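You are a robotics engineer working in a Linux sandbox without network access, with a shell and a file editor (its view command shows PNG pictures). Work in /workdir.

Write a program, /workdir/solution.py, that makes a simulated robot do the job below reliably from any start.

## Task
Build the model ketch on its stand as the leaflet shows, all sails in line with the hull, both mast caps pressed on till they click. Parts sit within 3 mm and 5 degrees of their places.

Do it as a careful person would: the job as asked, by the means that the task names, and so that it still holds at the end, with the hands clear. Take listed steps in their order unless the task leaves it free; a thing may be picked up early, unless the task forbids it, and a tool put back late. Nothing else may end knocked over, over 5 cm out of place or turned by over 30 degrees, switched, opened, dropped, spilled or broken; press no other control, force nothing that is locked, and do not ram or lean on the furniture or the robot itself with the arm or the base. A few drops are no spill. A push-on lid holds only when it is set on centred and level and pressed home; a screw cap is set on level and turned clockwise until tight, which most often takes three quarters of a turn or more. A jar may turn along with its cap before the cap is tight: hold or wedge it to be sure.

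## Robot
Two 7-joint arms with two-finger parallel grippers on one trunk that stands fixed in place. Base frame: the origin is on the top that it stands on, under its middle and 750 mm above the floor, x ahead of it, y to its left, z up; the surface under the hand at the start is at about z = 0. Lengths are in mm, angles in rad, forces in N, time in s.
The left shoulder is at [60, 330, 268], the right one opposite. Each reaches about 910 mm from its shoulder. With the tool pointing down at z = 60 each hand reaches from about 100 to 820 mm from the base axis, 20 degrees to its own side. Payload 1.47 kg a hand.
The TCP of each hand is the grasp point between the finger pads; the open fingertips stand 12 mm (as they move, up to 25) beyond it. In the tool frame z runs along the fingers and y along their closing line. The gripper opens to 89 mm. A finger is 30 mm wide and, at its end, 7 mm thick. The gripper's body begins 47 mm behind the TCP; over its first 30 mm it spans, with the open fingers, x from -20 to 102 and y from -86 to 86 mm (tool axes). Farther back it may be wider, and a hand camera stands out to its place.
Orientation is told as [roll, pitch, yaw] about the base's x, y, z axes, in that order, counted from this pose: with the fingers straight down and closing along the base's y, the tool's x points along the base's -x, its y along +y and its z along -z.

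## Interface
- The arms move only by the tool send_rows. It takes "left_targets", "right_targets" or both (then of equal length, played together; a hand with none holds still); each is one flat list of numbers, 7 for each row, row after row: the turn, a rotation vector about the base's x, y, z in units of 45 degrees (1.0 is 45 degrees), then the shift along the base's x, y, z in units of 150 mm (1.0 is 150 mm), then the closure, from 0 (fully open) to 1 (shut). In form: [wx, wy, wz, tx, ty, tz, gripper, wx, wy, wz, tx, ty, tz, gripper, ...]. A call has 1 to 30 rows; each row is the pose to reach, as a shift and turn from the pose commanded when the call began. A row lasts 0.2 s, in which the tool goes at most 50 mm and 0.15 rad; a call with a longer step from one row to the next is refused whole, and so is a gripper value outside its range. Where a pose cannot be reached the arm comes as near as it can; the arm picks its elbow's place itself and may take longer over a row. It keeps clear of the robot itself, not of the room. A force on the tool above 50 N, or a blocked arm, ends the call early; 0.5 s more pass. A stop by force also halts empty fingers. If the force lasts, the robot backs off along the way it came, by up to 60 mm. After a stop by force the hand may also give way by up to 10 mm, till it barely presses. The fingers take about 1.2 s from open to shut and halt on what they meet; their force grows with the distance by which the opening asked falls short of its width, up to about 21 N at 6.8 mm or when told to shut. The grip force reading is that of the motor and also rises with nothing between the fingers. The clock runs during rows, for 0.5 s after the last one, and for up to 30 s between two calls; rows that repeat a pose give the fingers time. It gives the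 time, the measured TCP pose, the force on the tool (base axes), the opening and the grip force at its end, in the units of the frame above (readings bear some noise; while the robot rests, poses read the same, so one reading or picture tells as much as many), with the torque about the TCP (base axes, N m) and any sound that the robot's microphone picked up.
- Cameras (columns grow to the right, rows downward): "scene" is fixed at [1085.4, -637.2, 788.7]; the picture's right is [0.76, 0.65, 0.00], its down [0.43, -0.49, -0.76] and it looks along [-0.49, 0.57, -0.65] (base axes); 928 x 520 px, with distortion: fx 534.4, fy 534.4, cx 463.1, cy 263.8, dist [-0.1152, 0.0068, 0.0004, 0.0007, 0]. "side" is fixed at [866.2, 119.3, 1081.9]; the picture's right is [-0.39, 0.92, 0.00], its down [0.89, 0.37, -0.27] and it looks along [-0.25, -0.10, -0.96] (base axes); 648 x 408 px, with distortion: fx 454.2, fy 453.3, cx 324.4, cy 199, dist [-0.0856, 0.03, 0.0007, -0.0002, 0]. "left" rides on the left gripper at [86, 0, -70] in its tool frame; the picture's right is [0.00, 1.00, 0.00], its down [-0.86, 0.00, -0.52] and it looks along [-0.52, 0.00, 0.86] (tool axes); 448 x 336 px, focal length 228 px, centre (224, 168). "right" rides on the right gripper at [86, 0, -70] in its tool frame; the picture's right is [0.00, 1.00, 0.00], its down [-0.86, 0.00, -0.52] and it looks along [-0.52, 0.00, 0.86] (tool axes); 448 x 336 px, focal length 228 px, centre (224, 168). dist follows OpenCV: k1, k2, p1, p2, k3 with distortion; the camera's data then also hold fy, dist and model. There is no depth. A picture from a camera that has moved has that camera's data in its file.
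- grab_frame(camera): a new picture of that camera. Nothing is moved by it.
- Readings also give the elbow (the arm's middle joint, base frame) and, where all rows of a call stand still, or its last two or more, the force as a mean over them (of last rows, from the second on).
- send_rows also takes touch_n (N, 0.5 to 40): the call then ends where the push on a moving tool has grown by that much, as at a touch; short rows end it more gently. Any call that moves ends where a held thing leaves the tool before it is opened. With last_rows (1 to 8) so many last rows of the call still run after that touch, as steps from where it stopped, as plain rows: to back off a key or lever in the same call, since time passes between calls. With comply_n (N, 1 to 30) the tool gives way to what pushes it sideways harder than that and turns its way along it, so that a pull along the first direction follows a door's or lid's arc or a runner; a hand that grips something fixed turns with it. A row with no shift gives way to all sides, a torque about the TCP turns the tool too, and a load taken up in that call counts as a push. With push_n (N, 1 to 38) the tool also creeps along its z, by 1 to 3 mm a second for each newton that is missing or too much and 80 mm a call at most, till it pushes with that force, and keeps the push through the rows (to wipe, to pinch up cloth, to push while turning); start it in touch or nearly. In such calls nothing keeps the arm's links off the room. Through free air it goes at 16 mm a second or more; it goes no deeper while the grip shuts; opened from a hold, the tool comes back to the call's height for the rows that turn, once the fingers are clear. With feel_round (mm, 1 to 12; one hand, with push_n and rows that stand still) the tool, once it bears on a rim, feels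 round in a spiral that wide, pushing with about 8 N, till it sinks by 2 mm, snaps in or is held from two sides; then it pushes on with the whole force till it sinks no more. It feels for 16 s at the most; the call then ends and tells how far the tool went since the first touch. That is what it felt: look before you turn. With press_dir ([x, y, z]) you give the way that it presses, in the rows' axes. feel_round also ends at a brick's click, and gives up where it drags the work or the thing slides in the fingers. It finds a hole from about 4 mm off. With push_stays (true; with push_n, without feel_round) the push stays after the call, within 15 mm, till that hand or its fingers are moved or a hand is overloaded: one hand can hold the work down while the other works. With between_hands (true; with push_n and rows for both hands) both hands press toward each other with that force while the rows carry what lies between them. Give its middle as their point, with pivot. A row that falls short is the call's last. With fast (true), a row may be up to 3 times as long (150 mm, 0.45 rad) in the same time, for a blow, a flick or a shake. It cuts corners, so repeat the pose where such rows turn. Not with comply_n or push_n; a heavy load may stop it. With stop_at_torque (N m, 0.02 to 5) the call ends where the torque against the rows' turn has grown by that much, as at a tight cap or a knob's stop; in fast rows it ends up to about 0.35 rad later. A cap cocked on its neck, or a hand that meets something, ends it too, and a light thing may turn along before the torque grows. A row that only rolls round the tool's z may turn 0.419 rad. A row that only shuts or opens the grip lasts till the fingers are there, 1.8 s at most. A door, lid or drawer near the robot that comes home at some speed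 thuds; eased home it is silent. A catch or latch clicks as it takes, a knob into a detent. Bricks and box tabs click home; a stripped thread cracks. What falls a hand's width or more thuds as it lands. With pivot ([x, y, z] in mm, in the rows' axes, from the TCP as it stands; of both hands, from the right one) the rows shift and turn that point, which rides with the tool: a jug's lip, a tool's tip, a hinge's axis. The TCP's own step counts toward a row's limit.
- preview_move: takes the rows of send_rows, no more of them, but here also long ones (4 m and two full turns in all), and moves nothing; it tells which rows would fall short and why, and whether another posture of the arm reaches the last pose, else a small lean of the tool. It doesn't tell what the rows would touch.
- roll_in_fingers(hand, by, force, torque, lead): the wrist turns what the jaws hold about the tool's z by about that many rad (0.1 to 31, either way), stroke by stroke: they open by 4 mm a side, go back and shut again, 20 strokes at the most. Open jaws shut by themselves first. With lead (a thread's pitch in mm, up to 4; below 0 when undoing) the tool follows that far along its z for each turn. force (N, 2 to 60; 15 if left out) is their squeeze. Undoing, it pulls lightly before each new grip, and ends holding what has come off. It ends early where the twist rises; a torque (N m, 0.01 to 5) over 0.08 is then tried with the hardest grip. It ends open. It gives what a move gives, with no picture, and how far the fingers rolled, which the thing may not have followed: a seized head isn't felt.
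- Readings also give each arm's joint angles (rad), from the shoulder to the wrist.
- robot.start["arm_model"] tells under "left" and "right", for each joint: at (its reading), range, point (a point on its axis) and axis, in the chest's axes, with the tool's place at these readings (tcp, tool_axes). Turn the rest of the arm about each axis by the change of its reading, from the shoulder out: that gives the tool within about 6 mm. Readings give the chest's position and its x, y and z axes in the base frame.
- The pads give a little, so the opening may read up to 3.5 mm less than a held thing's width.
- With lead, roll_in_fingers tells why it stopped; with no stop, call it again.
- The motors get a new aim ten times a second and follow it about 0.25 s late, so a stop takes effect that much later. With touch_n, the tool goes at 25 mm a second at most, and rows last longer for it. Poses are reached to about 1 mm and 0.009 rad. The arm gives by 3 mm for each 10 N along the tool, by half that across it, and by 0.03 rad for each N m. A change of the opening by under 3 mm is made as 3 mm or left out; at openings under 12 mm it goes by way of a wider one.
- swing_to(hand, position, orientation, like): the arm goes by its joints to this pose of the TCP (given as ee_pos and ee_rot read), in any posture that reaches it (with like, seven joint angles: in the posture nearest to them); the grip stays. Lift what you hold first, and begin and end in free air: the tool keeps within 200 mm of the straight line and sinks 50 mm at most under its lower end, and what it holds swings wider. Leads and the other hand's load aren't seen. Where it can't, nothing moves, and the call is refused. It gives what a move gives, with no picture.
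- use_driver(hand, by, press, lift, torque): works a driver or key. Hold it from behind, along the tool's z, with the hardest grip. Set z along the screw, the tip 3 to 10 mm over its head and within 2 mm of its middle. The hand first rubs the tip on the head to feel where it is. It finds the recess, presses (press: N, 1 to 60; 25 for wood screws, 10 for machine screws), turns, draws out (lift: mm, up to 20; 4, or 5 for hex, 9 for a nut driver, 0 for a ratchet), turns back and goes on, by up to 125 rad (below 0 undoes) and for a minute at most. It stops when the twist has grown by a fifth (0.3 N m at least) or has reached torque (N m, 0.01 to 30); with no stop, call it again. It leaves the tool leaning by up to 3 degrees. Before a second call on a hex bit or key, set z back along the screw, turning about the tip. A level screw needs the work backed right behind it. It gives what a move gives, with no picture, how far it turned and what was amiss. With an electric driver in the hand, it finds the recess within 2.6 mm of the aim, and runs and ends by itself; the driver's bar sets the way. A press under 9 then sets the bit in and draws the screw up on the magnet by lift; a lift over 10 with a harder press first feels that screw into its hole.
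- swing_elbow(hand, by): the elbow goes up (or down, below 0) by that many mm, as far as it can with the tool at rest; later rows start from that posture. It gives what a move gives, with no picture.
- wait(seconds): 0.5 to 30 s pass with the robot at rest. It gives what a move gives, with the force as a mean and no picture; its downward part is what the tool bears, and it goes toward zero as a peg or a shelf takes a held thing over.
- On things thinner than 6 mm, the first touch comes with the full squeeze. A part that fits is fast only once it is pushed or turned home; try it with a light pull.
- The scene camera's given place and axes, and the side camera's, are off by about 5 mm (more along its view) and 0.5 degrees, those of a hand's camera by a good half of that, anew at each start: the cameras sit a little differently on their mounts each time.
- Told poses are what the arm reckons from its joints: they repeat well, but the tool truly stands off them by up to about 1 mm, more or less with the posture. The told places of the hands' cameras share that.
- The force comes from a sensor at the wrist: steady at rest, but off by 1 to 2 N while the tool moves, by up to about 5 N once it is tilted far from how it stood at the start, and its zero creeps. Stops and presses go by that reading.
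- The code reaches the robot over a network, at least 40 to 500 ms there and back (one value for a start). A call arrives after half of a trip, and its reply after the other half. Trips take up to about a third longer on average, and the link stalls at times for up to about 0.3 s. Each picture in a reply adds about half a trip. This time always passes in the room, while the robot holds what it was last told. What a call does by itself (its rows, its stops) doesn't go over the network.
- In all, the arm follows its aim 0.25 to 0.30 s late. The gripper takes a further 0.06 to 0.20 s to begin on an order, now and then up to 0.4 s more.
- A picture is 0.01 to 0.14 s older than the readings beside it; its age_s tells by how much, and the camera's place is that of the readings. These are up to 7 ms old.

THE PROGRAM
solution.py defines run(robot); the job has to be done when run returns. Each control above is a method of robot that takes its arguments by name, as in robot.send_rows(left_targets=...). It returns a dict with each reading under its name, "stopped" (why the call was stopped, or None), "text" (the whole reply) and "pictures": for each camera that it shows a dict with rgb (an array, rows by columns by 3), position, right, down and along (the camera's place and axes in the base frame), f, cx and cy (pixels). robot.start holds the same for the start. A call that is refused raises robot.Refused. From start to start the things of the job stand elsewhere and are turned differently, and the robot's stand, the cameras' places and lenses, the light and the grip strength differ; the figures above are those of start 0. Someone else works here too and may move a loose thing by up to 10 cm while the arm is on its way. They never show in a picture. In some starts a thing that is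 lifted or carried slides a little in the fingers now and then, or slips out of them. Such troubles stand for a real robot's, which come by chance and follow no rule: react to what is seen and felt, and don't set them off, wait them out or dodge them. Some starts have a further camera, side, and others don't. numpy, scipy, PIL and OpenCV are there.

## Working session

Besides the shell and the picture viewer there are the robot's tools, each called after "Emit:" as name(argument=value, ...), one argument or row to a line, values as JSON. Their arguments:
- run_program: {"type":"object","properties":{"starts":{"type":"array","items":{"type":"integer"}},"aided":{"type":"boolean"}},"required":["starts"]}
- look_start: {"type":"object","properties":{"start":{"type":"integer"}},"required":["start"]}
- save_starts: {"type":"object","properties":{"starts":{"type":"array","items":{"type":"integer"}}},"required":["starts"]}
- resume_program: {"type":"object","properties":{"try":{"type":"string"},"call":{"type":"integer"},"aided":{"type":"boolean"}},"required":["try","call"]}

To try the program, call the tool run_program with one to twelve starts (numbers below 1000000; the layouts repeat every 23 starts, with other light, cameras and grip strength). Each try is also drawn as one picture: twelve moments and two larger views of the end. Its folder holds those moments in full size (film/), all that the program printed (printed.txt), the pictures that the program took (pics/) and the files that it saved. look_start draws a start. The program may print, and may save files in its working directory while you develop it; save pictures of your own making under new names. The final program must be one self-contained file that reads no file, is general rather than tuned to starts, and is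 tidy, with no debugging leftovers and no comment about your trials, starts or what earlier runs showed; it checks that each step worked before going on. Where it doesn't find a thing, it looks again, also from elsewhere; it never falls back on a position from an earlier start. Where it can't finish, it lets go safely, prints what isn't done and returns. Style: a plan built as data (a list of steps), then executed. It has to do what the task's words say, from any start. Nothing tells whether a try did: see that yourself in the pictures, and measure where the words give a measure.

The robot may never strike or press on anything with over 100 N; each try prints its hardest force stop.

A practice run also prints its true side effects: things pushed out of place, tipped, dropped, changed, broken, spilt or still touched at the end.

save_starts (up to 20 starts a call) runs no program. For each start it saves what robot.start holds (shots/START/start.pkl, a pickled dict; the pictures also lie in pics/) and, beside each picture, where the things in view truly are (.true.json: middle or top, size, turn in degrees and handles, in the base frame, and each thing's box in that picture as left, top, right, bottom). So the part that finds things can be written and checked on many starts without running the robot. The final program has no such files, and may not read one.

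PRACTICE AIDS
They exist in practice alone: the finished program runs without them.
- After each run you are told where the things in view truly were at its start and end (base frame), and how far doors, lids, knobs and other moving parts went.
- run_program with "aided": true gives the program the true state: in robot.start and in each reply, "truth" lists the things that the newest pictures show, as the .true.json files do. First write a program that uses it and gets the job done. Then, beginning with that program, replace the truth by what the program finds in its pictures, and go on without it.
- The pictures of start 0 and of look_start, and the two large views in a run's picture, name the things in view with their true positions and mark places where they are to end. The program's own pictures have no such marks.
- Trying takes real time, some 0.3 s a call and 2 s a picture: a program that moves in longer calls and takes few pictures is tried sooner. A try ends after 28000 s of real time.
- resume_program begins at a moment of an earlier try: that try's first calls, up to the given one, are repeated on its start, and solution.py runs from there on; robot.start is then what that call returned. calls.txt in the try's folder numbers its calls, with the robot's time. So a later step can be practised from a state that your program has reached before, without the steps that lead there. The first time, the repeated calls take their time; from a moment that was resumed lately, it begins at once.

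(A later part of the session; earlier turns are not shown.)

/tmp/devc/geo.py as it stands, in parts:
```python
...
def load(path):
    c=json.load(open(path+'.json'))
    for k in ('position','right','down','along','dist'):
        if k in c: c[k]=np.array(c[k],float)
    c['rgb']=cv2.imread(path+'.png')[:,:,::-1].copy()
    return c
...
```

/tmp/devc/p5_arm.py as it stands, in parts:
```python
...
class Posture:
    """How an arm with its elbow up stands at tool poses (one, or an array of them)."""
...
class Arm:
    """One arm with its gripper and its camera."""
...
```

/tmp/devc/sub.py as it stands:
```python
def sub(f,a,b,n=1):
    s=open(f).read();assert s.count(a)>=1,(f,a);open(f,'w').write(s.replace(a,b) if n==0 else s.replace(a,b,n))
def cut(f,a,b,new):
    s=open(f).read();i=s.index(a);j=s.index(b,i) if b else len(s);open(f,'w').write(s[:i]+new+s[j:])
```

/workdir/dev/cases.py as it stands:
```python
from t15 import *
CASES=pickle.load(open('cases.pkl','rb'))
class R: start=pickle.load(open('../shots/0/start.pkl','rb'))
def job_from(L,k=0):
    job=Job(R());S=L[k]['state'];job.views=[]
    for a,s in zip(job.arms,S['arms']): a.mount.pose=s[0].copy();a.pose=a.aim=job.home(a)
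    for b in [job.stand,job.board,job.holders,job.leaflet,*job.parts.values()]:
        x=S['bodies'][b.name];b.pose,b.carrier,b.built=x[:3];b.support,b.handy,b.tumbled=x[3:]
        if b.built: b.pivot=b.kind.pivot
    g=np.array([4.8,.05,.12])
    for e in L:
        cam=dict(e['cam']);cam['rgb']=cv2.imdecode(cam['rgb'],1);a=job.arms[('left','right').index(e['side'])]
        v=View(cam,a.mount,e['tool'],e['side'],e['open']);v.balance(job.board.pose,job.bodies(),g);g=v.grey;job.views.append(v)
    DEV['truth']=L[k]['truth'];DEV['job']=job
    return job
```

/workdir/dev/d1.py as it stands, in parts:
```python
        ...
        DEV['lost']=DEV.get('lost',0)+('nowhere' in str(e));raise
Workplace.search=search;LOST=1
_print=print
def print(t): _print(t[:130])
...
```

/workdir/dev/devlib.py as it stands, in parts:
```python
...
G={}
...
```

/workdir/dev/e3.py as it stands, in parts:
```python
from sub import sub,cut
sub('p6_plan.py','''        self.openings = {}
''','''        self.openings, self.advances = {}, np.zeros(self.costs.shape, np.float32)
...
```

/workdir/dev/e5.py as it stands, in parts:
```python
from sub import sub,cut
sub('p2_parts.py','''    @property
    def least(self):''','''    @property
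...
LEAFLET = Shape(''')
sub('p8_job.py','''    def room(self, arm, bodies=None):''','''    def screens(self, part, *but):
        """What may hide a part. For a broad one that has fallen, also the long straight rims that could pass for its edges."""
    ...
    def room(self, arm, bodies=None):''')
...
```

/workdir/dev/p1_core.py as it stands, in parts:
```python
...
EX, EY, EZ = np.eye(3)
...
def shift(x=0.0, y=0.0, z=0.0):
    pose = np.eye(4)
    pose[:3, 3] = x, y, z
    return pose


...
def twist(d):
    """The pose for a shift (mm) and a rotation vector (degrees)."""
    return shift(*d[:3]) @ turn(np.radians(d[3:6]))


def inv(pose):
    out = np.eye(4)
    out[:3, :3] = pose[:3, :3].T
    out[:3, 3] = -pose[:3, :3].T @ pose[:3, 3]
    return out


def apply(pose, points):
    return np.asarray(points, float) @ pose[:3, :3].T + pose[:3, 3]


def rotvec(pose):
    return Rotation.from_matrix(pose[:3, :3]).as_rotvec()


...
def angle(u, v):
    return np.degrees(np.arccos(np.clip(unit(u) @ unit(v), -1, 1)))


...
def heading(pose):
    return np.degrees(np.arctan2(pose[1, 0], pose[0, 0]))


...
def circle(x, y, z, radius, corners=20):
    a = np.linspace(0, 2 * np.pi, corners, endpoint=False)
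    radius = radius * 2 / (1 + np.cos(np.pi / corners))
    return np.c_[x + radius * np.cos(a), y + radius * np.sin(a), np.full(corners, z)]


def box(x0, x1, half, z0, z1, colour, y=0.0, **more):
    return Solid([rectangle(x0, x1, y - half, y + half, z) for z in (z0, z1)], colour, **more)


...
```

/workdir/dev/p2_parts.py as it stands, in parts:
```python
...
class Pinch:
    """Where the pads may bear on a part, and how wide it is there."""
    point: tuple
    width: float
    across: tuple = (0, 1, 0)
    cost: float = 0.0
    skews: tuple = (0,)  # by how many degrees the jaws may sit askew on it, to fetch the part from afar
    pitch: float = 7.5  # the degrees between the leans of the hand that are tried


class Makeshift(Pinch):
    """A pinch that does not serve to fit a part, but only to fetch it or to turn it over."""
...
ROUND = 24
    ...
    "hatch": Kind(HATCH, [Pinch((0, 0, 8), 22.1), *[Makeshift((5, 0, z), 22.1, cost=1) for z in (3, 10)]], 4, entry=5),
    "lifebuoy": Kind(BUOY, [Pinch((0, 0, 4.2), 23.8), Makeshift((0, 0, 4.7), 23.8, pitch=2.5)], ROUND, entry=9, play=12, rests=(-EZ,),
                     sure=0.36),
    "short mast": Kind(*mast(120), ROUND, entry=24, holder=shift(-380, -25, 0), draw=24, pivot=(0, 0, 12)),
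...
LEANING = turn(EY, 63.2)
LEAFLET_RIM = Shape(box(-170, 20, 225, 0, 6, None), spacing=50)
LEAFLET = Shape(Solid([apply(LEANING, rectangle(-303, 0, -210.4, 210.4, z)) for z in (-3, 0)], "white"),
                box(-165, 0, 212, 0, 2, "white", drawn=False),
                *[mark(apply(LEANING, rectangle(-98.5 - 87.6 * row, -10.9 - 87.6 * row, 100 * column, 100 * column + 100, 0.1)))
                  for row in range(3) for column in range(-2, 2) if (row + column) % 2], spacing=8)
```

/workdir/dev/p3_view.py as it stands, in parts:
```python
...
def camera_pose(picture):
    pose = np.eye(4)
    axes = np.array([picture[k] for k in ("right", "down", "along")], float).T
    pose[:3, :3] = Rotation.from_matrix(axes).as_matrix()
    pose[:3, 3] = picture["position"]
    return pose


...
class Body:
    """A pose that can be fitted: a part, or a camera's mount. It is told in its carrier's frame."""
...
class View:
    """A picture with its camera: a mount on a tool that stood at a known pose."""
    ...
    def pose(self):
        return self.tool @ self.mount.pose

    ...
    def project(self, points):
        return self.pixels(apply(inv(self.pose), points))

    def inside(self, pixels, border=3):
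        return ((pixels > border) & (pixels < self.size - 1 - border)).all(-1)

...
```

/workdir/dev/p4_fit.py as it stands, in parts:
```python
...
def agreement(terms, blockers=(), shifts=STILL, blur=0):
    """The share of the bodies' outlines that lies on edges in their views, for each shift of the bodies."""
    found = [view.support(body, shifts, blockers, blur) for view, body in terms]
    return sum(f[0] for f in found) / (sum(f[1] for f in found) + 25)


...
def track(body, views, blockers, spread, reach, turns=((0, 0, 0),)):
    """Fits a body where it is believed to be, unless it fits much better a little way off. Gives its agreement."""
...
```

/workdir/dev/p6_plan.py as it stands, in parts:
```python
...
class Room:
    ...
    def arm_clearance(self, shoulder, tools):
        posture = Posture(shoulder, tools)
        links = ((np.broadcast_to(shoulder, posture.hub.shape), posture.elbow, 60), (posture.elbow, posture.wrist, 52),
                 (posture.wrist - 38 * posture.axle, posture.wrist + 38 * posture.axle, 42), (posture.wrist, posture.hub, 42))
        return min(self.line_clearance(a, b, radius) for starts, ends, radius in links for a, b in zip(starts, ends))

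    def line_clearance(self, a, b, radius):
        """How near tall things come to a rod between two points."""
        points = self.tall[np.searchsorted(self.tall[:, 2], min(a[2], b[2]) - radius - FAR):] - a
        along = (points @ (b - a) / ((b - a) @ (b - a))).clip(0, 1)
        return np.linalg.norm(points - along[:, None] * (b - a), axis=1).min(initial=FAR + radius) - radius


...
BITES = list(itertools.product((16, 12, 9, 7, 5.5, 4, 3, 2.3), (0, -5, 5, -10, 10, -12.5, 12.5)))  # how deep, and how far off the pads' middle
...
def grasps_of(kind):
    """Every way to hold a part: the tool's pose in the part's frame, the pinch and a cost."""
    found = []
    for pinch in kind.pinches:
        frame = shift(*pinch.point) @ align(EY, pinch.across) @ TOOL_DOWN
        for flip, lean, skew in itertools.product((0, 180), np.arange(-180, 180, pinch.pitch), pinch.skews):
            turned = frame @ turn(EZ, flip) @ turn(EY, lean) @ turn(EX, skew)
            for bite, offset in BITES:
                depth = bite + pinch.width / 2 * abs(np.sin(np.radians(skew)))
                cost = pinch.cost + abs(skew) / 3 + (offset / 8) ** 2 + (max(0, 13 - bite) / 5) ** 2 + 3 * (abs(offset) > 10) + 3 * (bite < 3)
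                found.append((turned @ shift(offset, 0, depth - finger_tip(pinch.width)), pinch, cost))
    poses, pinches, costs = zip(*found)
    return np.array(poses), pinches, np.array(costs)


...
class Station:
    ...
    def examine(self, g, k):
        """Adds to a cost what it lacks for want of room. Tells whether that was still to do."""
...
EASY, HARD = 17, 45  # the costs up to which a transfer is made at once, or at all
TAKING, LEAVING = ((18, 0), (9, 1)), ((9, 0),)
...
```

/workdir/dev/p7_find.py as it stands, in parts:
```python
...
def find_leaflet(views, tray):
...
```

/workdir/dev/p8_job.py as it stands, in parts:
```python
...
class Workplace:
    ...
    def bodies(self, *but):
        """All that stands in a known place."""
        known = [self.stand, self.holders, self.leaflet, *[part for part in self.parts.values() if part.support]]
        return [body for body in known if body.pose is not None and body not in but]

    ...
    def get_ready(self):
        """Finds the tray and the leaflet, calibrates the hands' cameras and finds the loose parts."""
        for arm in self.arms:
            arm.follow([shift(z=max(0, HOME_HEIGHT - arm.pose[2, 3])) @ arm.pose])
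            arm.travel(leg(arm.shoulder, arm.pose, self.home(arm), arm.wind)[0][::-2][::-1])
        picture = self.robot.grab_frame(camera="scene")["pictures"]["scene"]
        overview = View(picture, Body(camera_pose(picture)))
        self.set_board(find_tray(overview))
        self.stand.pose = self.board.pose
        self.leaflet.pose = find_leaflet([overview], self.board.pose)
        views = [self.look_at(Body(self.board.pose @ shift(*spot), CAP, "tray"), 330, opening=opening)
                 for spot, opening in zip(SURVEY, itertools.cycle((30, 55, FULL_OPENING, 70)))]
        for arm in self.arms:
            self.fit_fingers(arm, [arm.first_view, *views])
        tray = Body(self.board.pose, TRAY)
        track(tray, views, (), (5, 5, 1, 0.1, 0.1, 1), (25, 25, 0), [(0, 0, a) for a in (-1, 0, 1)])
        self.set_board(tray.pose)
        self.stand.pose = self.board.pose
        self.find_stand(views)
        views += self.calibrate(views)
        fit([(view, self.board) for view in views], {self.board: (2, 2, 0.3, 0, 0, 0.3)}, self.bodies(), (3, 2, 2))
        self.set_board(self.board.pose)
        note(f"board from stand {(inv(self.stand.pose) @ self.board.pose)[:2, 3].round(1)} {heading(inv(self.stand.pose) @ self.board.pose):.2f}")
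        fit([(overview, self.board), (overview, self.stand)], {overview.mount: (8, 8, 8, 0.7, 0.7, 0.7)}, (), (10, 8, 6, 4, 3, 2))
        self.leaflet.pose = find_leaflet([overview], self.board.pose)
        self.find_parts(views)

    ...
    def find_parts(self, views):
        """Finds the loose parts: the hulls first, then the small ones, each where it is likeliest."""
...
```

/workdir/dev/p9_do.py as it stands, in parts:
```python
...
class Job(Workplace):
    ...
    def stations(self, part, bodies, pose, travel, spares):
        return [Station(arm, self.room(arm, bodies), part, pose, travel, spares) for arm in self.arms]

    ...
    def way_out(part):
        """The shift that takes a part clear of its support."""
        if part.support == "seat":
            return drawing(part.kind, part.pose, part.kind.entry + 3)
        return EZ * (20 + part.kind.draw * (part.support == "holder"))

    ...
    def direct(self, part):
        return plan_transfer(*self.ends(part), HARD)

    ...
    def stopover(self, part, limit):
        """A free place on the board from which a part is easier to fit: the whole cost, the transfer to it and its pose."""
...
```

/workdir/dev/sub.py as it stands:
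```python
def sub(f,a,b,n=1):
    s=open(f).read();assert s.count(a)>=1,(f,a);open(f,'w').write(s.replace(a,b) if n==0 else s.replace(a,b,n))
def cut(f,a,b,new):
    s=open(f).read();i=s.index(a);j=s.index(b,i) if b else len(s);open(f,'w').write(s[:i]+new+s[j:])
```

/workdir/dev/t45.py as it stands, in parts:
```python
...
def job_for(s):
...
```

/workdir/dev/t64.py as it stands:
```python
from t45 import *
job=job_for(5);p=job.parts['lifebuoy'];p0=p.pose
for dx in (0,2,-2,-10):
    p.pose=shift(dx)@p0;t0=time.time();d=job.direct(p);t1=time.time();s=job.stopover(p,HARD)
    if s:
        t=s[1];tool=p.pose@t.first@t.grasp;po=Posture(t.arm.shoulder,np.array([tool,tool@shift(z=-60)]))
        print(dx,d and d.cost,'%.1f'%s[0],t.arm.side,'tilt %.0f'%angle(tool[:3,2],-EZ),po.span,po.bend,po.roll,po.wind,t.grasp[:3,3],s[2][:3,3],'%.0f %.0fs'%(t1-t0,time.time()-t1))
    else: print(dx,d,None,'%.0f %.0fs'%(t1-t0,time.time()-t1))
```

```bash
cd /workdir/dev; cat > t65.py <<'E'
from t45 import *
job=job_for(5);p=job.parts['lifebuoy'];G,P,C=grasps_of(p.kind)
st=job.stations(p,job.bodies(p),p.pose,job.way_out(p),TAKING)[1];print(job.leaflet.pose[:3,3],heading(job.leaflet.pose),apply(job.leaflet.pose,LEAFLET.solids[0].corners).round().tolist())
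idx=np.argwhere(np.isfinite(st.costs));seen=set()
for g,k in sorted(idx.tolist(),key=lambda i:st.costs[i[0],i[1]]+C[i[0]]):
    tool=p.pose@st.turns[k]@G[g];key=tuple(tool[:3,2].round(2))
    if key in seen: continue
    seen.add(key)
    po=Posture(st.arm.shoulder,tool);c=st.costs[g,k];st.examine(g,k)
    links=((st.arm.shoulder,po.elbow,60),(po.elbow,po.wrist,52),(po.wrist-38*po.axle,po.wrist+38*po.axle,42),(po.wrist,po.hub,42))
    print(BITES[g%56],'t%.1f'%angle(tool[:3,2],-EZ),po.span.round(),po.bend.round(),po.roll.round(),'%.1f %.1f'%(c+C[g],st.costs[g,k]+C[g]),[round(float(st.room.line_clearance(*l))) for l in links],po.elbow.round(),po.wrist.round())
    if len(seen)>16: break
E
python t65.py
```

```text
[495.92 -90.68   1.19] 1.5024949805425674 [[360.0, -304.0, 269.0], [499.0, -301.0, -0.0], [488.0, 120.0, -0.0], [349.0, 116.0, 269.0], [363.0, -304.0, 271.0], [501.0, -301.0, 1.0], [490.0, 120.0, 1.0], [351.0, 116.0, 270.0]]
(2.3, 12.5) t37.5 629.0 21.0 19.0 20.9 inf [-9, -16, 20, 20] [ 340. -238.  315.] [ 654. -136.  195.]
(2.3, 12.5) t37.5 626.0 19.0 8.0 21.0 inf [-6, -13, 20, 20] [ 340. -241.  317.] [ 653. -143.  191.]
(2.3, 12.5) t37.5 634.0 27.0 28.0 21.0 inf [-15, -18, 20, 20] [ 344. -248.  306.] [ 667. -155.  202.]
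(2.3, 12.5) t37.5 640.0 33.0 32.0 21.4 inf [-29, -32, 20, 20] [ 338. -227.  294.] [ 657. -109.  207.]
(3, 12.5) t35.0 633.0 25.0 6.0 22.2 inf [-15, -20, 20, 20] [ 342. -242.  307.] [ 661. -142.  200.]
(3, 12.5) t35.0 635.0 27.0 15.0 22.3 inf [-19, -24, 20, 20] [ 340. -237.  304.] [ 660. -130.  203.]
(3, 12.5) t55.0 630.0 33.0 75.0 24.0 inf [-10, -9, 20, 20] [ 348. -265.  310.] [ 670. -193.  190.]
(3, 12.5) t57.5 629.0 33.0 80.0 24.2 inf [-9, -9, 20, 20] [ 348. -267.  311.] [ 669. -197.  187.]
(3, 12.5) t60.0 627.0 34.0 86.0 24.5 inf [-9, -9, 20, 20] [ 348. -269.  312.] [ 668. -201.  183.]
(3, 12.5) t62.5 626.0 35.0 91.0 24.7 inf [-10, -10, 20, 20] [ 349. -271.  312.] [ 667. -206.  178.]
(2.3, 12.5) t67.5 633.0 45.0 92.0 24.7 inf [-14, -28, 20, 20] [ 325. -196.  290.] [617. -49. 162.]
(3, 12.5) t55.0 638.0 40.0 70.0 24.7 inf [-21, -29, 20, 20] [ 330. -206.  289.] [635. -65. 187.]
(3, 12.5) t55.0 626.0 23.0 79.0 24.7 inf [-4, -12, 20, 20] [ 336. -232.  320.] [ 646. -122.  196.]
(3, 12.5) t57.5 637.0 41.0 74.0 24.9 inf [-19, -27, 20, 20] [ 329. -204.  291.] [632. -63. 183.]
(3, 12.5) t57.5 624.0 23.0 86.0 25.1 inf [-3, -11, 20, 20] [ 335. -230.  322.] [ 643. -119.  194.]
(3, 12.5) t60.0 636.0 41.0 79.0 25.1 inf [-17, -25, 20, 20] [ 328. -203.  292.] [628. -60. 179.]
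(3, 12.5) t60.0 623.0 24.0 94.0 25.3 inf [-1, -10, 20, 20] [ 334. -228.  323.] [ 639. -115.  190.]
```

```bash
cd /workdir/dev; cat > t66.py <<'E'
from t15 import *
ims=[]
for s in (5,0,2,3,6,8,10,11,12,15,19,20,21,22):
    S=pickle.load(open('../shots/%d/start.pkl'%s,'rb'));pic=S['pictures']['scene'];v=View(pic,Body(camera_pose(pic)))
    for side in ('left','right'):
        e=np.array(S[side+'_elbow']);u=v.project(e)
        if not v.inside(u,45): continue
        class R: start=S
        a=Arm(R,side);po=Posture(a.shoulder,a.pose);im=cv2.resize(v.rgb,None,fx=2,fy=2);z=apply(inv(v.pose),e)[2]
        cv2.circle(im,tuple((2*u).astype(int)),int(2*v.focal[0]*44/z),(255,0,0),1)
        for p,q in ((a.shoulder,e),(e,po.wrist)): cv2.line(im,tuple((2*v.project(p)).astype(int)),tuple((2*v.project(q)).astype(int)),(0,0,255),1)
        ims.append(cv2.getRectSubPix(im,(400,340),(2*u[0],2*u[1]+40)))
print(len(ims));cv2.imwrite('/workdir/v/a.png',np.hstack(ims[:3])[...,::-1])
E
python t66.py
```

```text
0Traceback (most recent call last):
  File "/workdir/dev/t66.py", line 13, in <module>
    print(len(ims));cv2.imwrite('/workdir/v/a.png',np.hstack(ims[:3])[...,::-1])
                                                   ~~~~~~~~~^^^^^^^^^
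    return _nx.concatenate(arrs, 1, dtype=dtype, casting=casting)
           ~~~~~~~~~~~~~~~^^^^^^^^^^^^^^^^^^^^^^^^^^^^^^^^^^^^^^^
ValueError: need at least one array to concatenate
```

View /workdir/v/a.png

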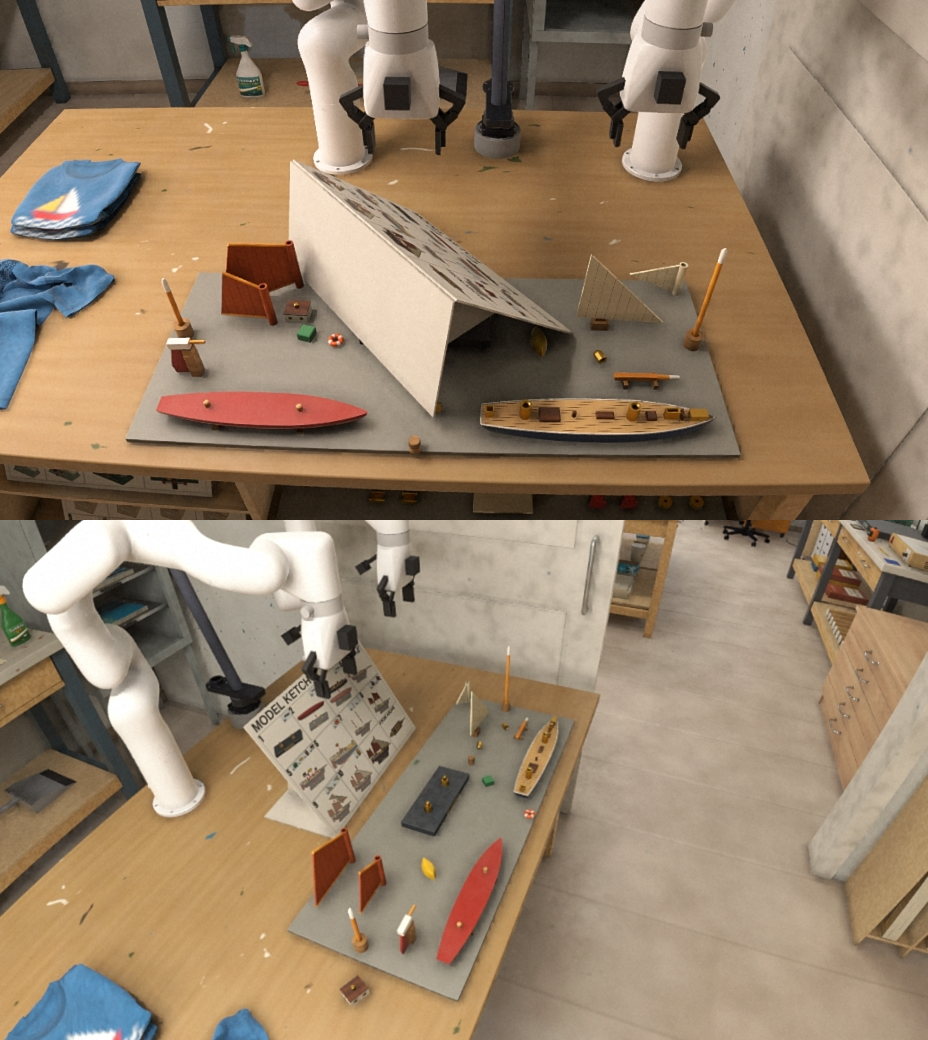

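```bash
cd /workdir/dev; sed -i 's/v.inside(u,45)/v.inside(u,5)/; s/np.hstack(ims\[:3\])/np.hstack(ims[:3])/' t66.py; python t66.py
```

```text
2
```

View /workdir/v/a.png

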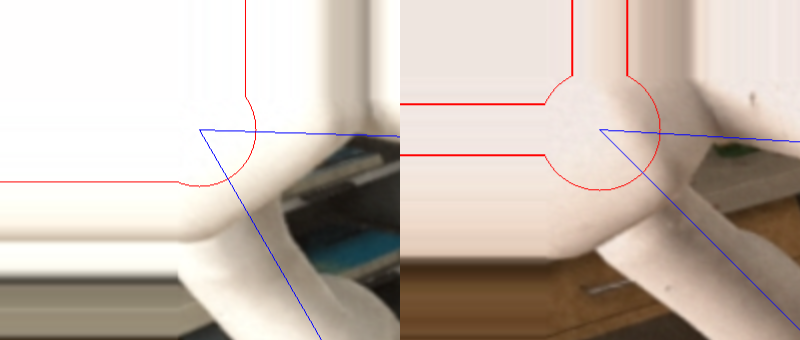

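```bash
cd /workdir/dev; python - <<'E'
from sub import sub
sub('p6_plan.py','''        links = ((np.broadcast_to(shoulder, posture.hub.shape), posture.elbow, 60), (posture.elbow, posture.wrist, 52),
''','''        crook = posture.elbow + 15 * EZ  # the links meet on the outside of the joint
        links = ((np.broadcast_to(shoulder, crook.shape), crook, 60), (crook, posture.wrist, 52),
''')
E
python t64.py
```

```text
0 26.492249947413004 50.0 right tilt 43 [626.11 590.42] [20.59 18.22] [41.44 49.38] [124.1  113.23] [-6.06  0.   29.82] [450. 186.   0.] 3 12s
2 26.94149185559006 49.9 right tilt 55 [631.43 597.11] [32.75 33.9 ] [74.14 80.77] [ -98.23 -107.29] [-10.78  -0.    27.51] [450. 186.   0.] 2 12s
-2 26.404247851572855 49.2 right tilt 40 [627.95 592.23] [23.09 20.17] [35.03 41.88] [-49.1  -57.38] [-4.96 -0.   30.06] [450. 186.   0.] 2 12s
-10 24.711308305502406 38.3 right tilt 38 [625.65 590.9 ] [24.59 21.88] [30.73 35.89] [-44.99 -51.15] [ 3.85  0.   29.75] [450. 186.   0.] 2 11s
```

```bash
cd /workdir/dev; cat > t64.py <<'E'
from t45 import *
job=job_for(5);p=job.parts['lifebuoy'];p0=p.pose;rng=np.random.default_rng(1);l0=job.leaflet.pose
p.kind.pinches[1].pitch=float(sys.argv[1]);out=[]
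for i in range(10):
    p.pose=p0@twist(rng.normal(0,(1,1,.4,1,1,20)));job.leaflet.pose=shift(*rng.normal(0,(3,3,1)))@l0;d=job.direct(p);s=None if d else job.stopover(p,HARD)
    out.append('D%.0f'%d.cost if d else 'S%.0f'%s[0] if s else 'none')
print(sys.argv[1],*out)
E
python t64.py 7.5 & python t64.py 2.5; wait
```

```text
7.5 D26 D26 S50 D28 S52 none D26 S53 S55 none
2.5 D26 D26 S50 D28 S52 none D26 S53 S54 none
```

```bash
cd /workdir/dev; python - <<'E'
from sub import sub
sub('p2_parts.py','''    pitch: float = 7.5  # the degrees between the leans of the hand that are tried
''','')
sub('p2_parts.py','''Makeshift((0, 0, 4.7), 23.8, pitch=2.5)], ROUND, entry=9, play=12, rests=(-EZ,),
                     sure=0.36),''','''Makeshift((0, 0, 4.7), 23.8)], ROUND, entry=9, play=12, rests=(-EZ,), sure=0.36),''')
sub('p6_plan.py','pinch.pitch','7.5')
E
cat > t67.py <<'E'
from cases import *
for d in sorted(glob.glob('../runs/03[2356]_*'))[::2]:
    f=open(d+'/meta.pks','rb');L=[pickle.load(f) for _ in range(20)]
    job=job_from(L,19);V=job.views[:16];l=job.leaflet;b=l.pose.copy();T=[(v,l) for v in V];bl=job.bodies(l)
    a0=agreement(T,bl)[0];s=track(l,V,bl,(4,4,.5,.2,1,1),(14,14,0),[(0,0,a) for a in(-2,-1,0,1,2)])
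    top=apply(LEANING,(-303,0,0))
    print(d[8:],'%.2f %.2f'%(a0,s),(l.pose-b)[:3,3].round(1),(apply(l.pose,top)-apply(b,top)).round(1),np.degrees(rotvec(l.pose@inv(b))).round(1))
E
python t67.py
```

```text
Traceback (most recent call last):
  File "/workdir/dev/t67.py", line 3, in <module>
    f=open(d+'/meta.pks','rb');L=[pickle.load(f) for _ in range(20)]
FileNotFoundError: [Errno 2] No such file or directory: '../runs/032_start10/meta.pks'
```

```bash
cd /workdir/dev; sed -i "s/03\[2356\]_/03[356]_/; s/\[::2\]//" t67.py; python t67.py
```

```text
033_start53 0.18 0.50 [9.2 2.8 0.6] [ 6.3  2.6 -0.9] [ 0.2 -0.6 -0.4]
033_start54 0.22 0.52 [ 6.6  1.1 -0.9] [8.9 2.4 0.3] [-0.1  0.5 -0.3]
033_start58 0.29 0.55 [ 6.6 -1.   2.6] [ 1.6 -1.9  0. ] [ 0.1 -1.1  0.2]
033_start61 0.30 0.52 [ 5.2 -0.8  4. ] [-8.3 -1.8 -3.4] [ 0.2 -2.9  0. ]
033_start62 0.27 0.55 [7.3 1.5 2.7] [3.7 0.8 0.8] [ 0.2 -0.8 -0. ]
033_start63 0.21 0.52 [ 5.7 -4.1  1.4] [ 3.4 -3.7  0.2] [-0.1 -0.5  0. ]
033_start64 0.16 0.52 [5.7 9.6 0.8] [ 3.  10.7 -0.6] [ 0.  -0.6 -0.5]
033_start65 0.29 0.52 [ 4.2 -0.3  2.2] [-3.6 -0.7 -2. ] [-0.  -1.7  0.2]
033_start66 0.27 0.48 [5.1 0.6 2.8] [-5.1  0.8 -2.8] [-0.1 -2.2  0.1]
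033_start68 0.22 0.50 [3.  6.9 0. ] [3.2 9.3 0.1] [-0.3  0.  -0.3]
035_start1 0.27 0.46 [4.  0.7 2.1] [-2.8 -0.1 -1.5] [ 0.2 -1.5  0.1]
035_start10 0.28 0.52 [3.8 1.4 3.1] [-5.3  1.2 -1.8] [-0.1 -2.   0.3]
035_start12 0.34 0.54 [3.5 0.5 2.9] [-5.4  0.  -1.9] [ 0.2 -1.9 -0.1]
035_start4 0.25 0.46 [4.8 0.2 2.5] [-4.8  0.8 -2.6] [-0.1 -2.1 -0. ]
036_start15 0.30 0.49 [4.  1.2 3.1] [-5.3 -0.3 -2. ] [ 0.4 -2.  -0.2]
036_start2 0.12 0.51 [11.4  3.8  1. ] [ 9.1  3.7 -0.2] [ 0.1 -0.5 -0.2]
036_start20 0.30 0.51 [5.4 0.4 3.6] [-5.2  0.2 -2.1] [-0.  -2.3  0.1]
036_start7 0.31 0.51 [ 4.5 -0.3  3.6] [-7.2 -0.5 -2.7] [ 0.  -2.5  0. ]
```

```bash
cd /workdir/dev; python - <<'E'
from sub import sub
sub('p8_job.py','''        self.leaflet.pose = find_leaflet([overview], self.board.pose)
        self.find_parts(views)''','''        self.leaflet.pose = find_leaflet([overview], self.board.pose)
        track(self.leaflet, views, self.bodies(self.leaflet), (4, 4, 0.5, 0.2, 1, 1), (14, 14, 0), [(0, 0, a) for a in range(-2, 3)])
        self.find_parts(views)''')
sub('p2_parts.py',"box(-170, 20, 225, 0, 6, None)","box(-170, 15, 225, 0, 6, None)")
E
: > x.py; sed -i 's/^Workplace.search=search;LOST=1/Workplace.search=search;LOST=2/' d1.py; ./b.sh; cd ..; python -c "import solution"
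```

```text
(no output)
```

Emit:
run_program(
  starts=[74,78,69,71,75,80],
  aided=true,
)

```text
start 74: the simulator could not run this start; take another

start 78: the program ran to its end; ended at 3418 s after 2239 calls; force stops 1, the hardest at 57 N; side effects: boat leaflet on the floor; picture: runs/037_start78/film.png
truly, at the start (base frame, mm): red lower hull middle [730.0, -328.0, 28.0], turned 90.0 degrees; blue upper hull middle [726.0, 131.0, 34.0], turned 90.0 degrees; rudder middle [656.0, -451.0, 49.0], turned 92.0 degrees; bowsprit middle [651.0, 210.0, 25.0], turned -30.0 degrees; deck cabin middle [534.0, -321.0, 25.0], turned 89.0 degrees; lifebuoy middle [586.0, -252.0, 15.0], turned 138.0 degrees; water cask middle [769.0, -115.0, 21.0], turned -52.0 degrees; dinghy middle [578.0, 58.0, 19.0], turned -171.0 degrees; fore hatch middle [576.0, -299.0, 18.0], turned -15.0 degrees; long mast middle [575.0, 296.0, 109.0], turned 90.0 degrees; short mast middle [581.0, -494.0, 71.0], turned 90.0 degrees; large sail middle [497.0, -387.0, 75.0], turned 122.0 degrees; topsail middle [460.0, 256.0, 42.0], turned 90.0 degrees; small sail middle [548.0, -398.0, 62.0], turned 87.0 degrees; foresail middle [541.0, 189.0, 84.0], turned 91.0 degrees; mast cap middle [707.0, -93.0, 18.0], turned -3.0 degrees
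truly, at the end (base frame, mm): red lower hull middle [558.0, -87.0, 58.0], turned 102.0 degrees; blue upper hull middle [558.0, -86.0, 88.0], turned 102.0 degrees; rudder middle [590.0, -234.0, 78.0], turned 102.0 degrees; bowsprit middle [525.0, 72.0, 91.0], turned -144.0 degrees; deck cabin middle [572.0, -152.0, 101.0], turned -78.0 degrees; lifebuoy middle [573.0, -153.0, 111.0], turned -115.0 degrees; water cask middle [566.0, -120.0, 97.0], turned -157.0 degrees; dinghy middle [557.0, -79.0, 95.0], turned 102.0 degrees; fore hatch middle [544.0, -17.0, 94.0], turned 102.0 degrees; long mast middle [549.0, -45.0, 185.0], turned 68.0 degrees; short mast middle [580.0, -186.0, 147.0], turned -45.0 degrees; large sail middle [562.0, -104.0, 175.0], turned 102.0 degrees; topsail middle [558.0, -84.0, 236.0], turned 103.0 degrees; small sail middle [587.0, -224.0, 162.0], turned 102.0 degrees; foresail middle [531.0, 42.0, 160.0], turned 102.0 degrees; mast cap middle [549.0, -47.0, 281.0], turned 96.0 degrees
[374/83 t395 c222 v40] SETBACK stopped on the way: stopped in row 7 (right hand): the force on the tool passed
[1044/281 t1506 c840 v150] SETBACK the stand is not where it was
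[1614/357 t2499 c1589 v281] SETBACK the short mast does not sit right
The ketch is built.

start 69: the program ran to its end; ended at 2565 s after 1797 calls; force stops 0; side effects: none; picture: runs/037_start69/film.png
truly, at the start (base frame, mm): red lower hull middle [675.0, -280.0, 28.0], turned 90.0 degrees; blue upper hull middle [706.0, 162.0, 34.0], turned 100.0 degrees; rudder middle [600.0, -402.0, 49.0], turned 90.0 degrees; bowsprit middle [600.0, 259.0, 25.0], turned -90.0 degrees; deck cabin middle [590.0, -490.0, 15.0], turned 164.0 degrees; lifebuoy middle [646.0, -59.0, 15.0], turned -24.0 degrees; water cask middle [595.0, -200.0, 21.0], turned -97.0 degrees; dinghy middle [542.0, 157.0, 19.0], turned -85.0 degrees; fore hatch middle [581.0, -249.0, 18.0], turned 116.0 degrees; long mast middle [525.0, 345.0, 109.0], turned 90.0 degrees; short mast middle [525.0, -445.0, 71.0], turned 90.0 degrees; large sail middle [410.0, -346.0, 75.0], turned 90.0 degrees; topsail middle [410.0, 306.0, 42.0], turned 90.0 degrees; small sail middle [495.0, -349.0, 63.0], turned 90.0 degrees; foresail middle [490.0, 238.0, 84.0], turned 90.0 degrees; mast cap middle [708.0, -43.0, 18.0], turned -34.0 degrees
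truly, at the end (base frame, mm): red lower hull middle [500.0, -60.0, 58.0], turned 90.0 degrees; blue upper hull middle [500.0, -60.0, 88.0], turned 90.0 degrees; rudder middle [501.0, -211.0, 78.0], turned 90.0 degrees; bowsprit middle [499.0, 102.0, 91.0], turned -141.0 degrees; deck cabin middle [500.0, -128.0, 101.0], turned 90.0 degrees; lifebuoy middle [500.0, -128.0, 111.0], turned -86.0 degrees; water cask middle [500.0, -95.0, 97.0], turned 135.0 degrees; dinghy middle [500.0, -52.0, 95.0], turned -90.0 degrees; fore hatch middle [500.0, 11.0, 94.0], turned -180.0 degrees; long mast middle [499.0, -18.0, 185.0], turned -55.0 degrees; short mast middle [501.0, -162.0, 147.0], turned -130.0 degrees; large sail middle [500.0, -78.0, 175.0], turned 91.0 degrees; topsail middle [500.0, -58.0, 236.0], turned 91.0 degrees; small sail middle [502.0, -200.0, 162.0], turned 91.0 degrees; foresail middle [499.0, 71.0, 160.0], turned 90.0 degrees; mast cap middle [501.0, -163.0, 205.0], turned 119.0 degrees
[291/94 t238 c125 v23] SETBACK the dinghy slipped out
[520/178 t521 c289 v49] SETBACK the red hull is not where it was
[649/205 t724 c444 v80] SETBACK the blue hull does not sit right
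[1229/278 t1679 c1197 v210] SETBACK the topsail slipped out
[1397/307 t1947 c1392 v244] SETBACK the mizzen cap slipped out
The ketch is built.

start 71: the program ran to its end; ended at 4322 s after 2420 calls; force stops 0; side effects: none; picture: runs/037_start71/film.png
truly, at the start (base frame, mm): red lower hull middle [675.0, -380.0, 28.0], turned 90.0 degrees; blue upper hull middle [713.0, 96.0, 34.0], turned -90.0 degrees; rudder middle [600.0, -502.0, 49.0], turned 90.0 degrees; bowsprit middle [600.0, 159.0, 25.0], turned -89.0 degrees; deck cabin middle [547.0, -444.0, 25.0], turned 115.0 degrees; lifebuoy middle [558.0, -351.0, 15.0], turned -149.0 degrees; water cask middle [599.0, 18.0, 21.0], turned -69.0 degrees; dinghy middle [551.0, -22.0, 19.0], turned -78.0 degrees; fore hatch middle [628.0, -69.0, 18.0], turned 2.0 degrees; long mast middle [525.0, 245.0, 109.0], turned 90.0 degrees; short mast middle [525.0, -545.0, 71.0], turned 90.0 degrees; large sail middle [410.0, -446.0, 75.0], turned 90.0 degrees; topsail middle [410.0, 206.0, 42.0], turned 90.0 degrees; small sail middle [495.0, -449.0, 63.0], turned 90.0 degrees; foresail middle [490.0, 138.0, 84.0], turned 90.0 degrees; mast cap middle [598.0, 269.0, 18.0], turned 29.0 degrees
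truly, at the end (base frame, mm): red lower hull middle [500.0, -160.0, 58.0], turned 90.0 degrees; blue upper hull middle [500.0, -160.0, 88.0], turned 90.0 degrees; rudder middle [500.0, -311.0, 78.0], turned 90.0 degrees; bowsprit middle [499.0, 2.0, 91.0], turned -148.0 degrees; deck cabin middle [501.0, -227.0, 101.0], turned 90.0 degrees; lifebuoy middle [501.0, -227.0, 111.0], turned 86.0 degrees; water cask middle [500.0, -195.0, 97.0], turned -88.0 degrees; dinghy middle [500.0, -152.0, 95.0], turned -90.0 degrees; fore hatch middle [500.0, -90.0, 94.0], turned -90.0 degrees; long mast middle [500.0, -118.0, 185.0], turned 57.0 degrees; short mast middle [501.0, -262.0, 147.0], turned 127.0 degrees; large sail middle [500.0, -178.0, 175.0], turned 91.0 degrees; topsail middle [500.0, -158.0, 236.0], turned 90.0 degrees; small sail middle [503.0, -300.0, 162.0], turned 93.0 degrees; foresail middle [500.0, -29.0, 160.0], turned 90.0 degrees; mast cap middle [501.0, -263.0, 205.0], turned -179.0 degrees
[1321/269 t1856 c1365 v233] SETBACK no grasp serves for the main cap
[1626/424 t2253 c1540 v261] SETBACK no grasp serves for the main cap
[1903/572 t2648 c1709 v288] SETBACK no grasp serves for the main cap
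[2214/738 t3055 c1884 v313] SETBACK no grasp serves for the main cap
[2552/916 t3469 c2063 v340] SETBACK no grasp serves for the main cap
[2854/1074 t3870 c2234 v367] SETBACK no grasp serves for the main cap
[3201/1256 t4275 c2404 v393] SETBACK no grasp serves for the main cap
Stopped: no grasp serves for the main cap. Not done: fit main cap, press main cap, check rudder, check bowsprit, check cask, check

start 75: the program ran to its end; ended at 2893 s after 1844 calls; force stops 0; side effects: none; picture: runs/037_start75/film.png
truly, at the start (base frame, mm): red lower hull middle [625.0, -330.0, 28.0], turned 90.0 degrees; blue upper hull middle [659.0, 64.0, 34.0], turned -89.0 degrees; rudder middle [550.0, -452.0, 49.0], turned 90.0 degrees; bowsprit middle [550.0, 209.0, 25.0], turned -87.0 degrees; deck cabin middle [437.0, -512.0, 25.0], turned 92.0 degrees; lifebuoy middle [481.0, -263.0, 15.0], turned 64.0 degrees; water cask middle [694.0, -272.0, 8.0], turned -92.0 degrees; dinghy middle [684.0, -155.0, 15.0], turned 1.0 degrees; fore hatch middle [538.0, -120.0, 18.0], turned -167.0 degrees; long mast middle [475.0, 295.0, 109.0], turned 90.0 degrees; short mast middle [475.0, -495.0, 71.0], turned 90.0 degrees; large sail middle [360.0, -396.0, 75.0], turned 90.0 degrees; topsail middle [360.0, 256.0, 42.0], turned 90.0 degrees; small sail middle [445.0, -399.0, 63.0], turned 90.0 degrees; foresail middle [440.0, 188.0, 84.0], turned 90.0 degrees; mast cap middle [571.0, -50.0, 18.0], turned 148.0 degrees
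truly, at the end (base frame, mm): red lower hull middle [450.0, -109.0, 58.0], turned 90.0 degrees; blue upper hull middle [450.0, -109.0, 88.0], turned 90.0 degrees; rudder middle [451.0, -259.0, 78.0], turned 90.0 degrees; bowsprit middle [448.0, 53.0, 91.0], turned -115.0 degrees; deck cabin middle [451.0, -177.0, 101.0], turned -90.0 degrees; lifebuoy middle [451.0, -177.0, 111.0], turned 155.0 degrees; water cask middle [450.0, -143.0, 97.0], turned -166.0 degrees; dinghy middle [450.0, -102.0, 95.0], turned 91.0 degrees; fore hatch middle [450.0, -38.0, 94.0], turned -89.0 degrees; long mast middle [450.0, -66.0, 185.0], turned -122.0 degrees; short mast middle [451.0, -210.0, 147.0], turned -170.0 degrees; large sail middle [451.0, -127.0, 175.0], turned 91.0 degrees; topsail middle [451.0, -106.0, 236.0], turned 92.0 degrees; small sail middle [450.0, -249.0, 162.0], turned 89.0 degrees; foresail middle [449.0, 22.0, 160.0], turned 90.0 degrees; mast cap middle [451.0, -212.0, 204.0], turned 140.0 degrees
[742/198 t935 c566 v96] SETBACK stopped on the way: stopped in row 2 (right hand): the arm was blocked (upper 
[777/214 t993 c593 v100] SETBACK stopped on the way: stopped in row 2 (right hand): the arm was blocked (upper
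[1137/267 t1603 c1029 v182] SETBACK the long mast slipped out
[1570/384 t2233 c1424 v250] SETBACK the foresail does not sit right
The ketch is built.

start 80: the program ran to its end; ended at 2376 s after 1631 calls; force stops 0; side effects: none; picture: runs/037_start80/film.png
truly, at the start (base frame, mm): red lower hull middle [725.0, -380.0, 28.0], turned 90.0 degrees; blue upper hull middle [725.0, 80.0, 34.0], turned 90.0 degrees; rudder middle [650.0, -502.0, 49.0], turned 90.0 degrees; bowsprit middle [650.0, 159.0, 25.0], turned -83.0 degrees; deck cabin middle [613.0, -358.0, 25.0], turned 134.0 degrees; lifebuoy middle [784.0, -61.0, 4.0], turned -160.0 degrees; water cask middle [667.0, -83.0, 21.0], turned -113.0 degrees; dinghy middle [783.0, -159.0, 14.0], turned 51.0 degrees; fore hatch middle [638.0, 72.0, 18.0], turned -121.0 degrees; long mast middle [575.0, 245.0, 109.0], turned 90.0 degrees; short mast middle [575.0, -545.0, 71.0], turned 90.0 degrees; large sail middle [460.0, -446.0, 75.0], turned 90.0 degrees; topsail middle [460.0, 206.0, 42.0], turned 90.0 degrees; small sail middle [545.0, -449.0, 63.0], turned 90.0 degrees; foresail middle [540.0, 138.0, 84.0], turned 90.0 degrees; mast cap middle [695.0, -143.0, 18.0], turned -135.0 degrees
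truly, at the end (base frame, mm): red lower hull middle [550.0, -159.0, 58.0], turned 90.0 degrees; blue upper hull middle [550.0, -159.0, 88.0], turned 90.0 degrees; rudder middle [550.0, -310.0, 78.0], turned 90.0 degrees; bowsprit middle [549.0, 3.0, 91.0], turned -117.0 degrees; deck cabin middle [550.0, -227.0, 101.0], turned 90.0 degrees; lifebuoy middle [550.0, -227.0, 111.0], turned 100.0 degrees; water cask middle [550.0, -194.0, 97.0], turned -143.0 degrees; dinghy middle [549.0, -152.0, 95.0], turned 90.0 degrees; fore hatch middle [549.0, -89.0, 94.0], turned -90.0 degrees; long mast middle [549.0, -117.0, 185.0], turned 36.0 degrees; short mast middle [550.0, -261.0, 147.0], turned 55.0 degrees; large sail middle [550.0, -178.0, 175.0], turned 91.0 degrees; topsail middle [548.0, -157.0, 236.0], turned 90.0 degrees; small sail middle [549.0, -300.0, 162.0], turned 89.0 degrees; foresail middle [551.0, -28.0, 160.0], turned 90.0 degrees; mast cap middle [548.0, -120.0, 280.0], turned -169.0 degrees
[387/134 t376 c178 v34] SETBACK the fingers met something beside the main cap
[511/177 t524 c255 v46] SETBACK the fingers met something beside the main cap
The ketch is built.
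```

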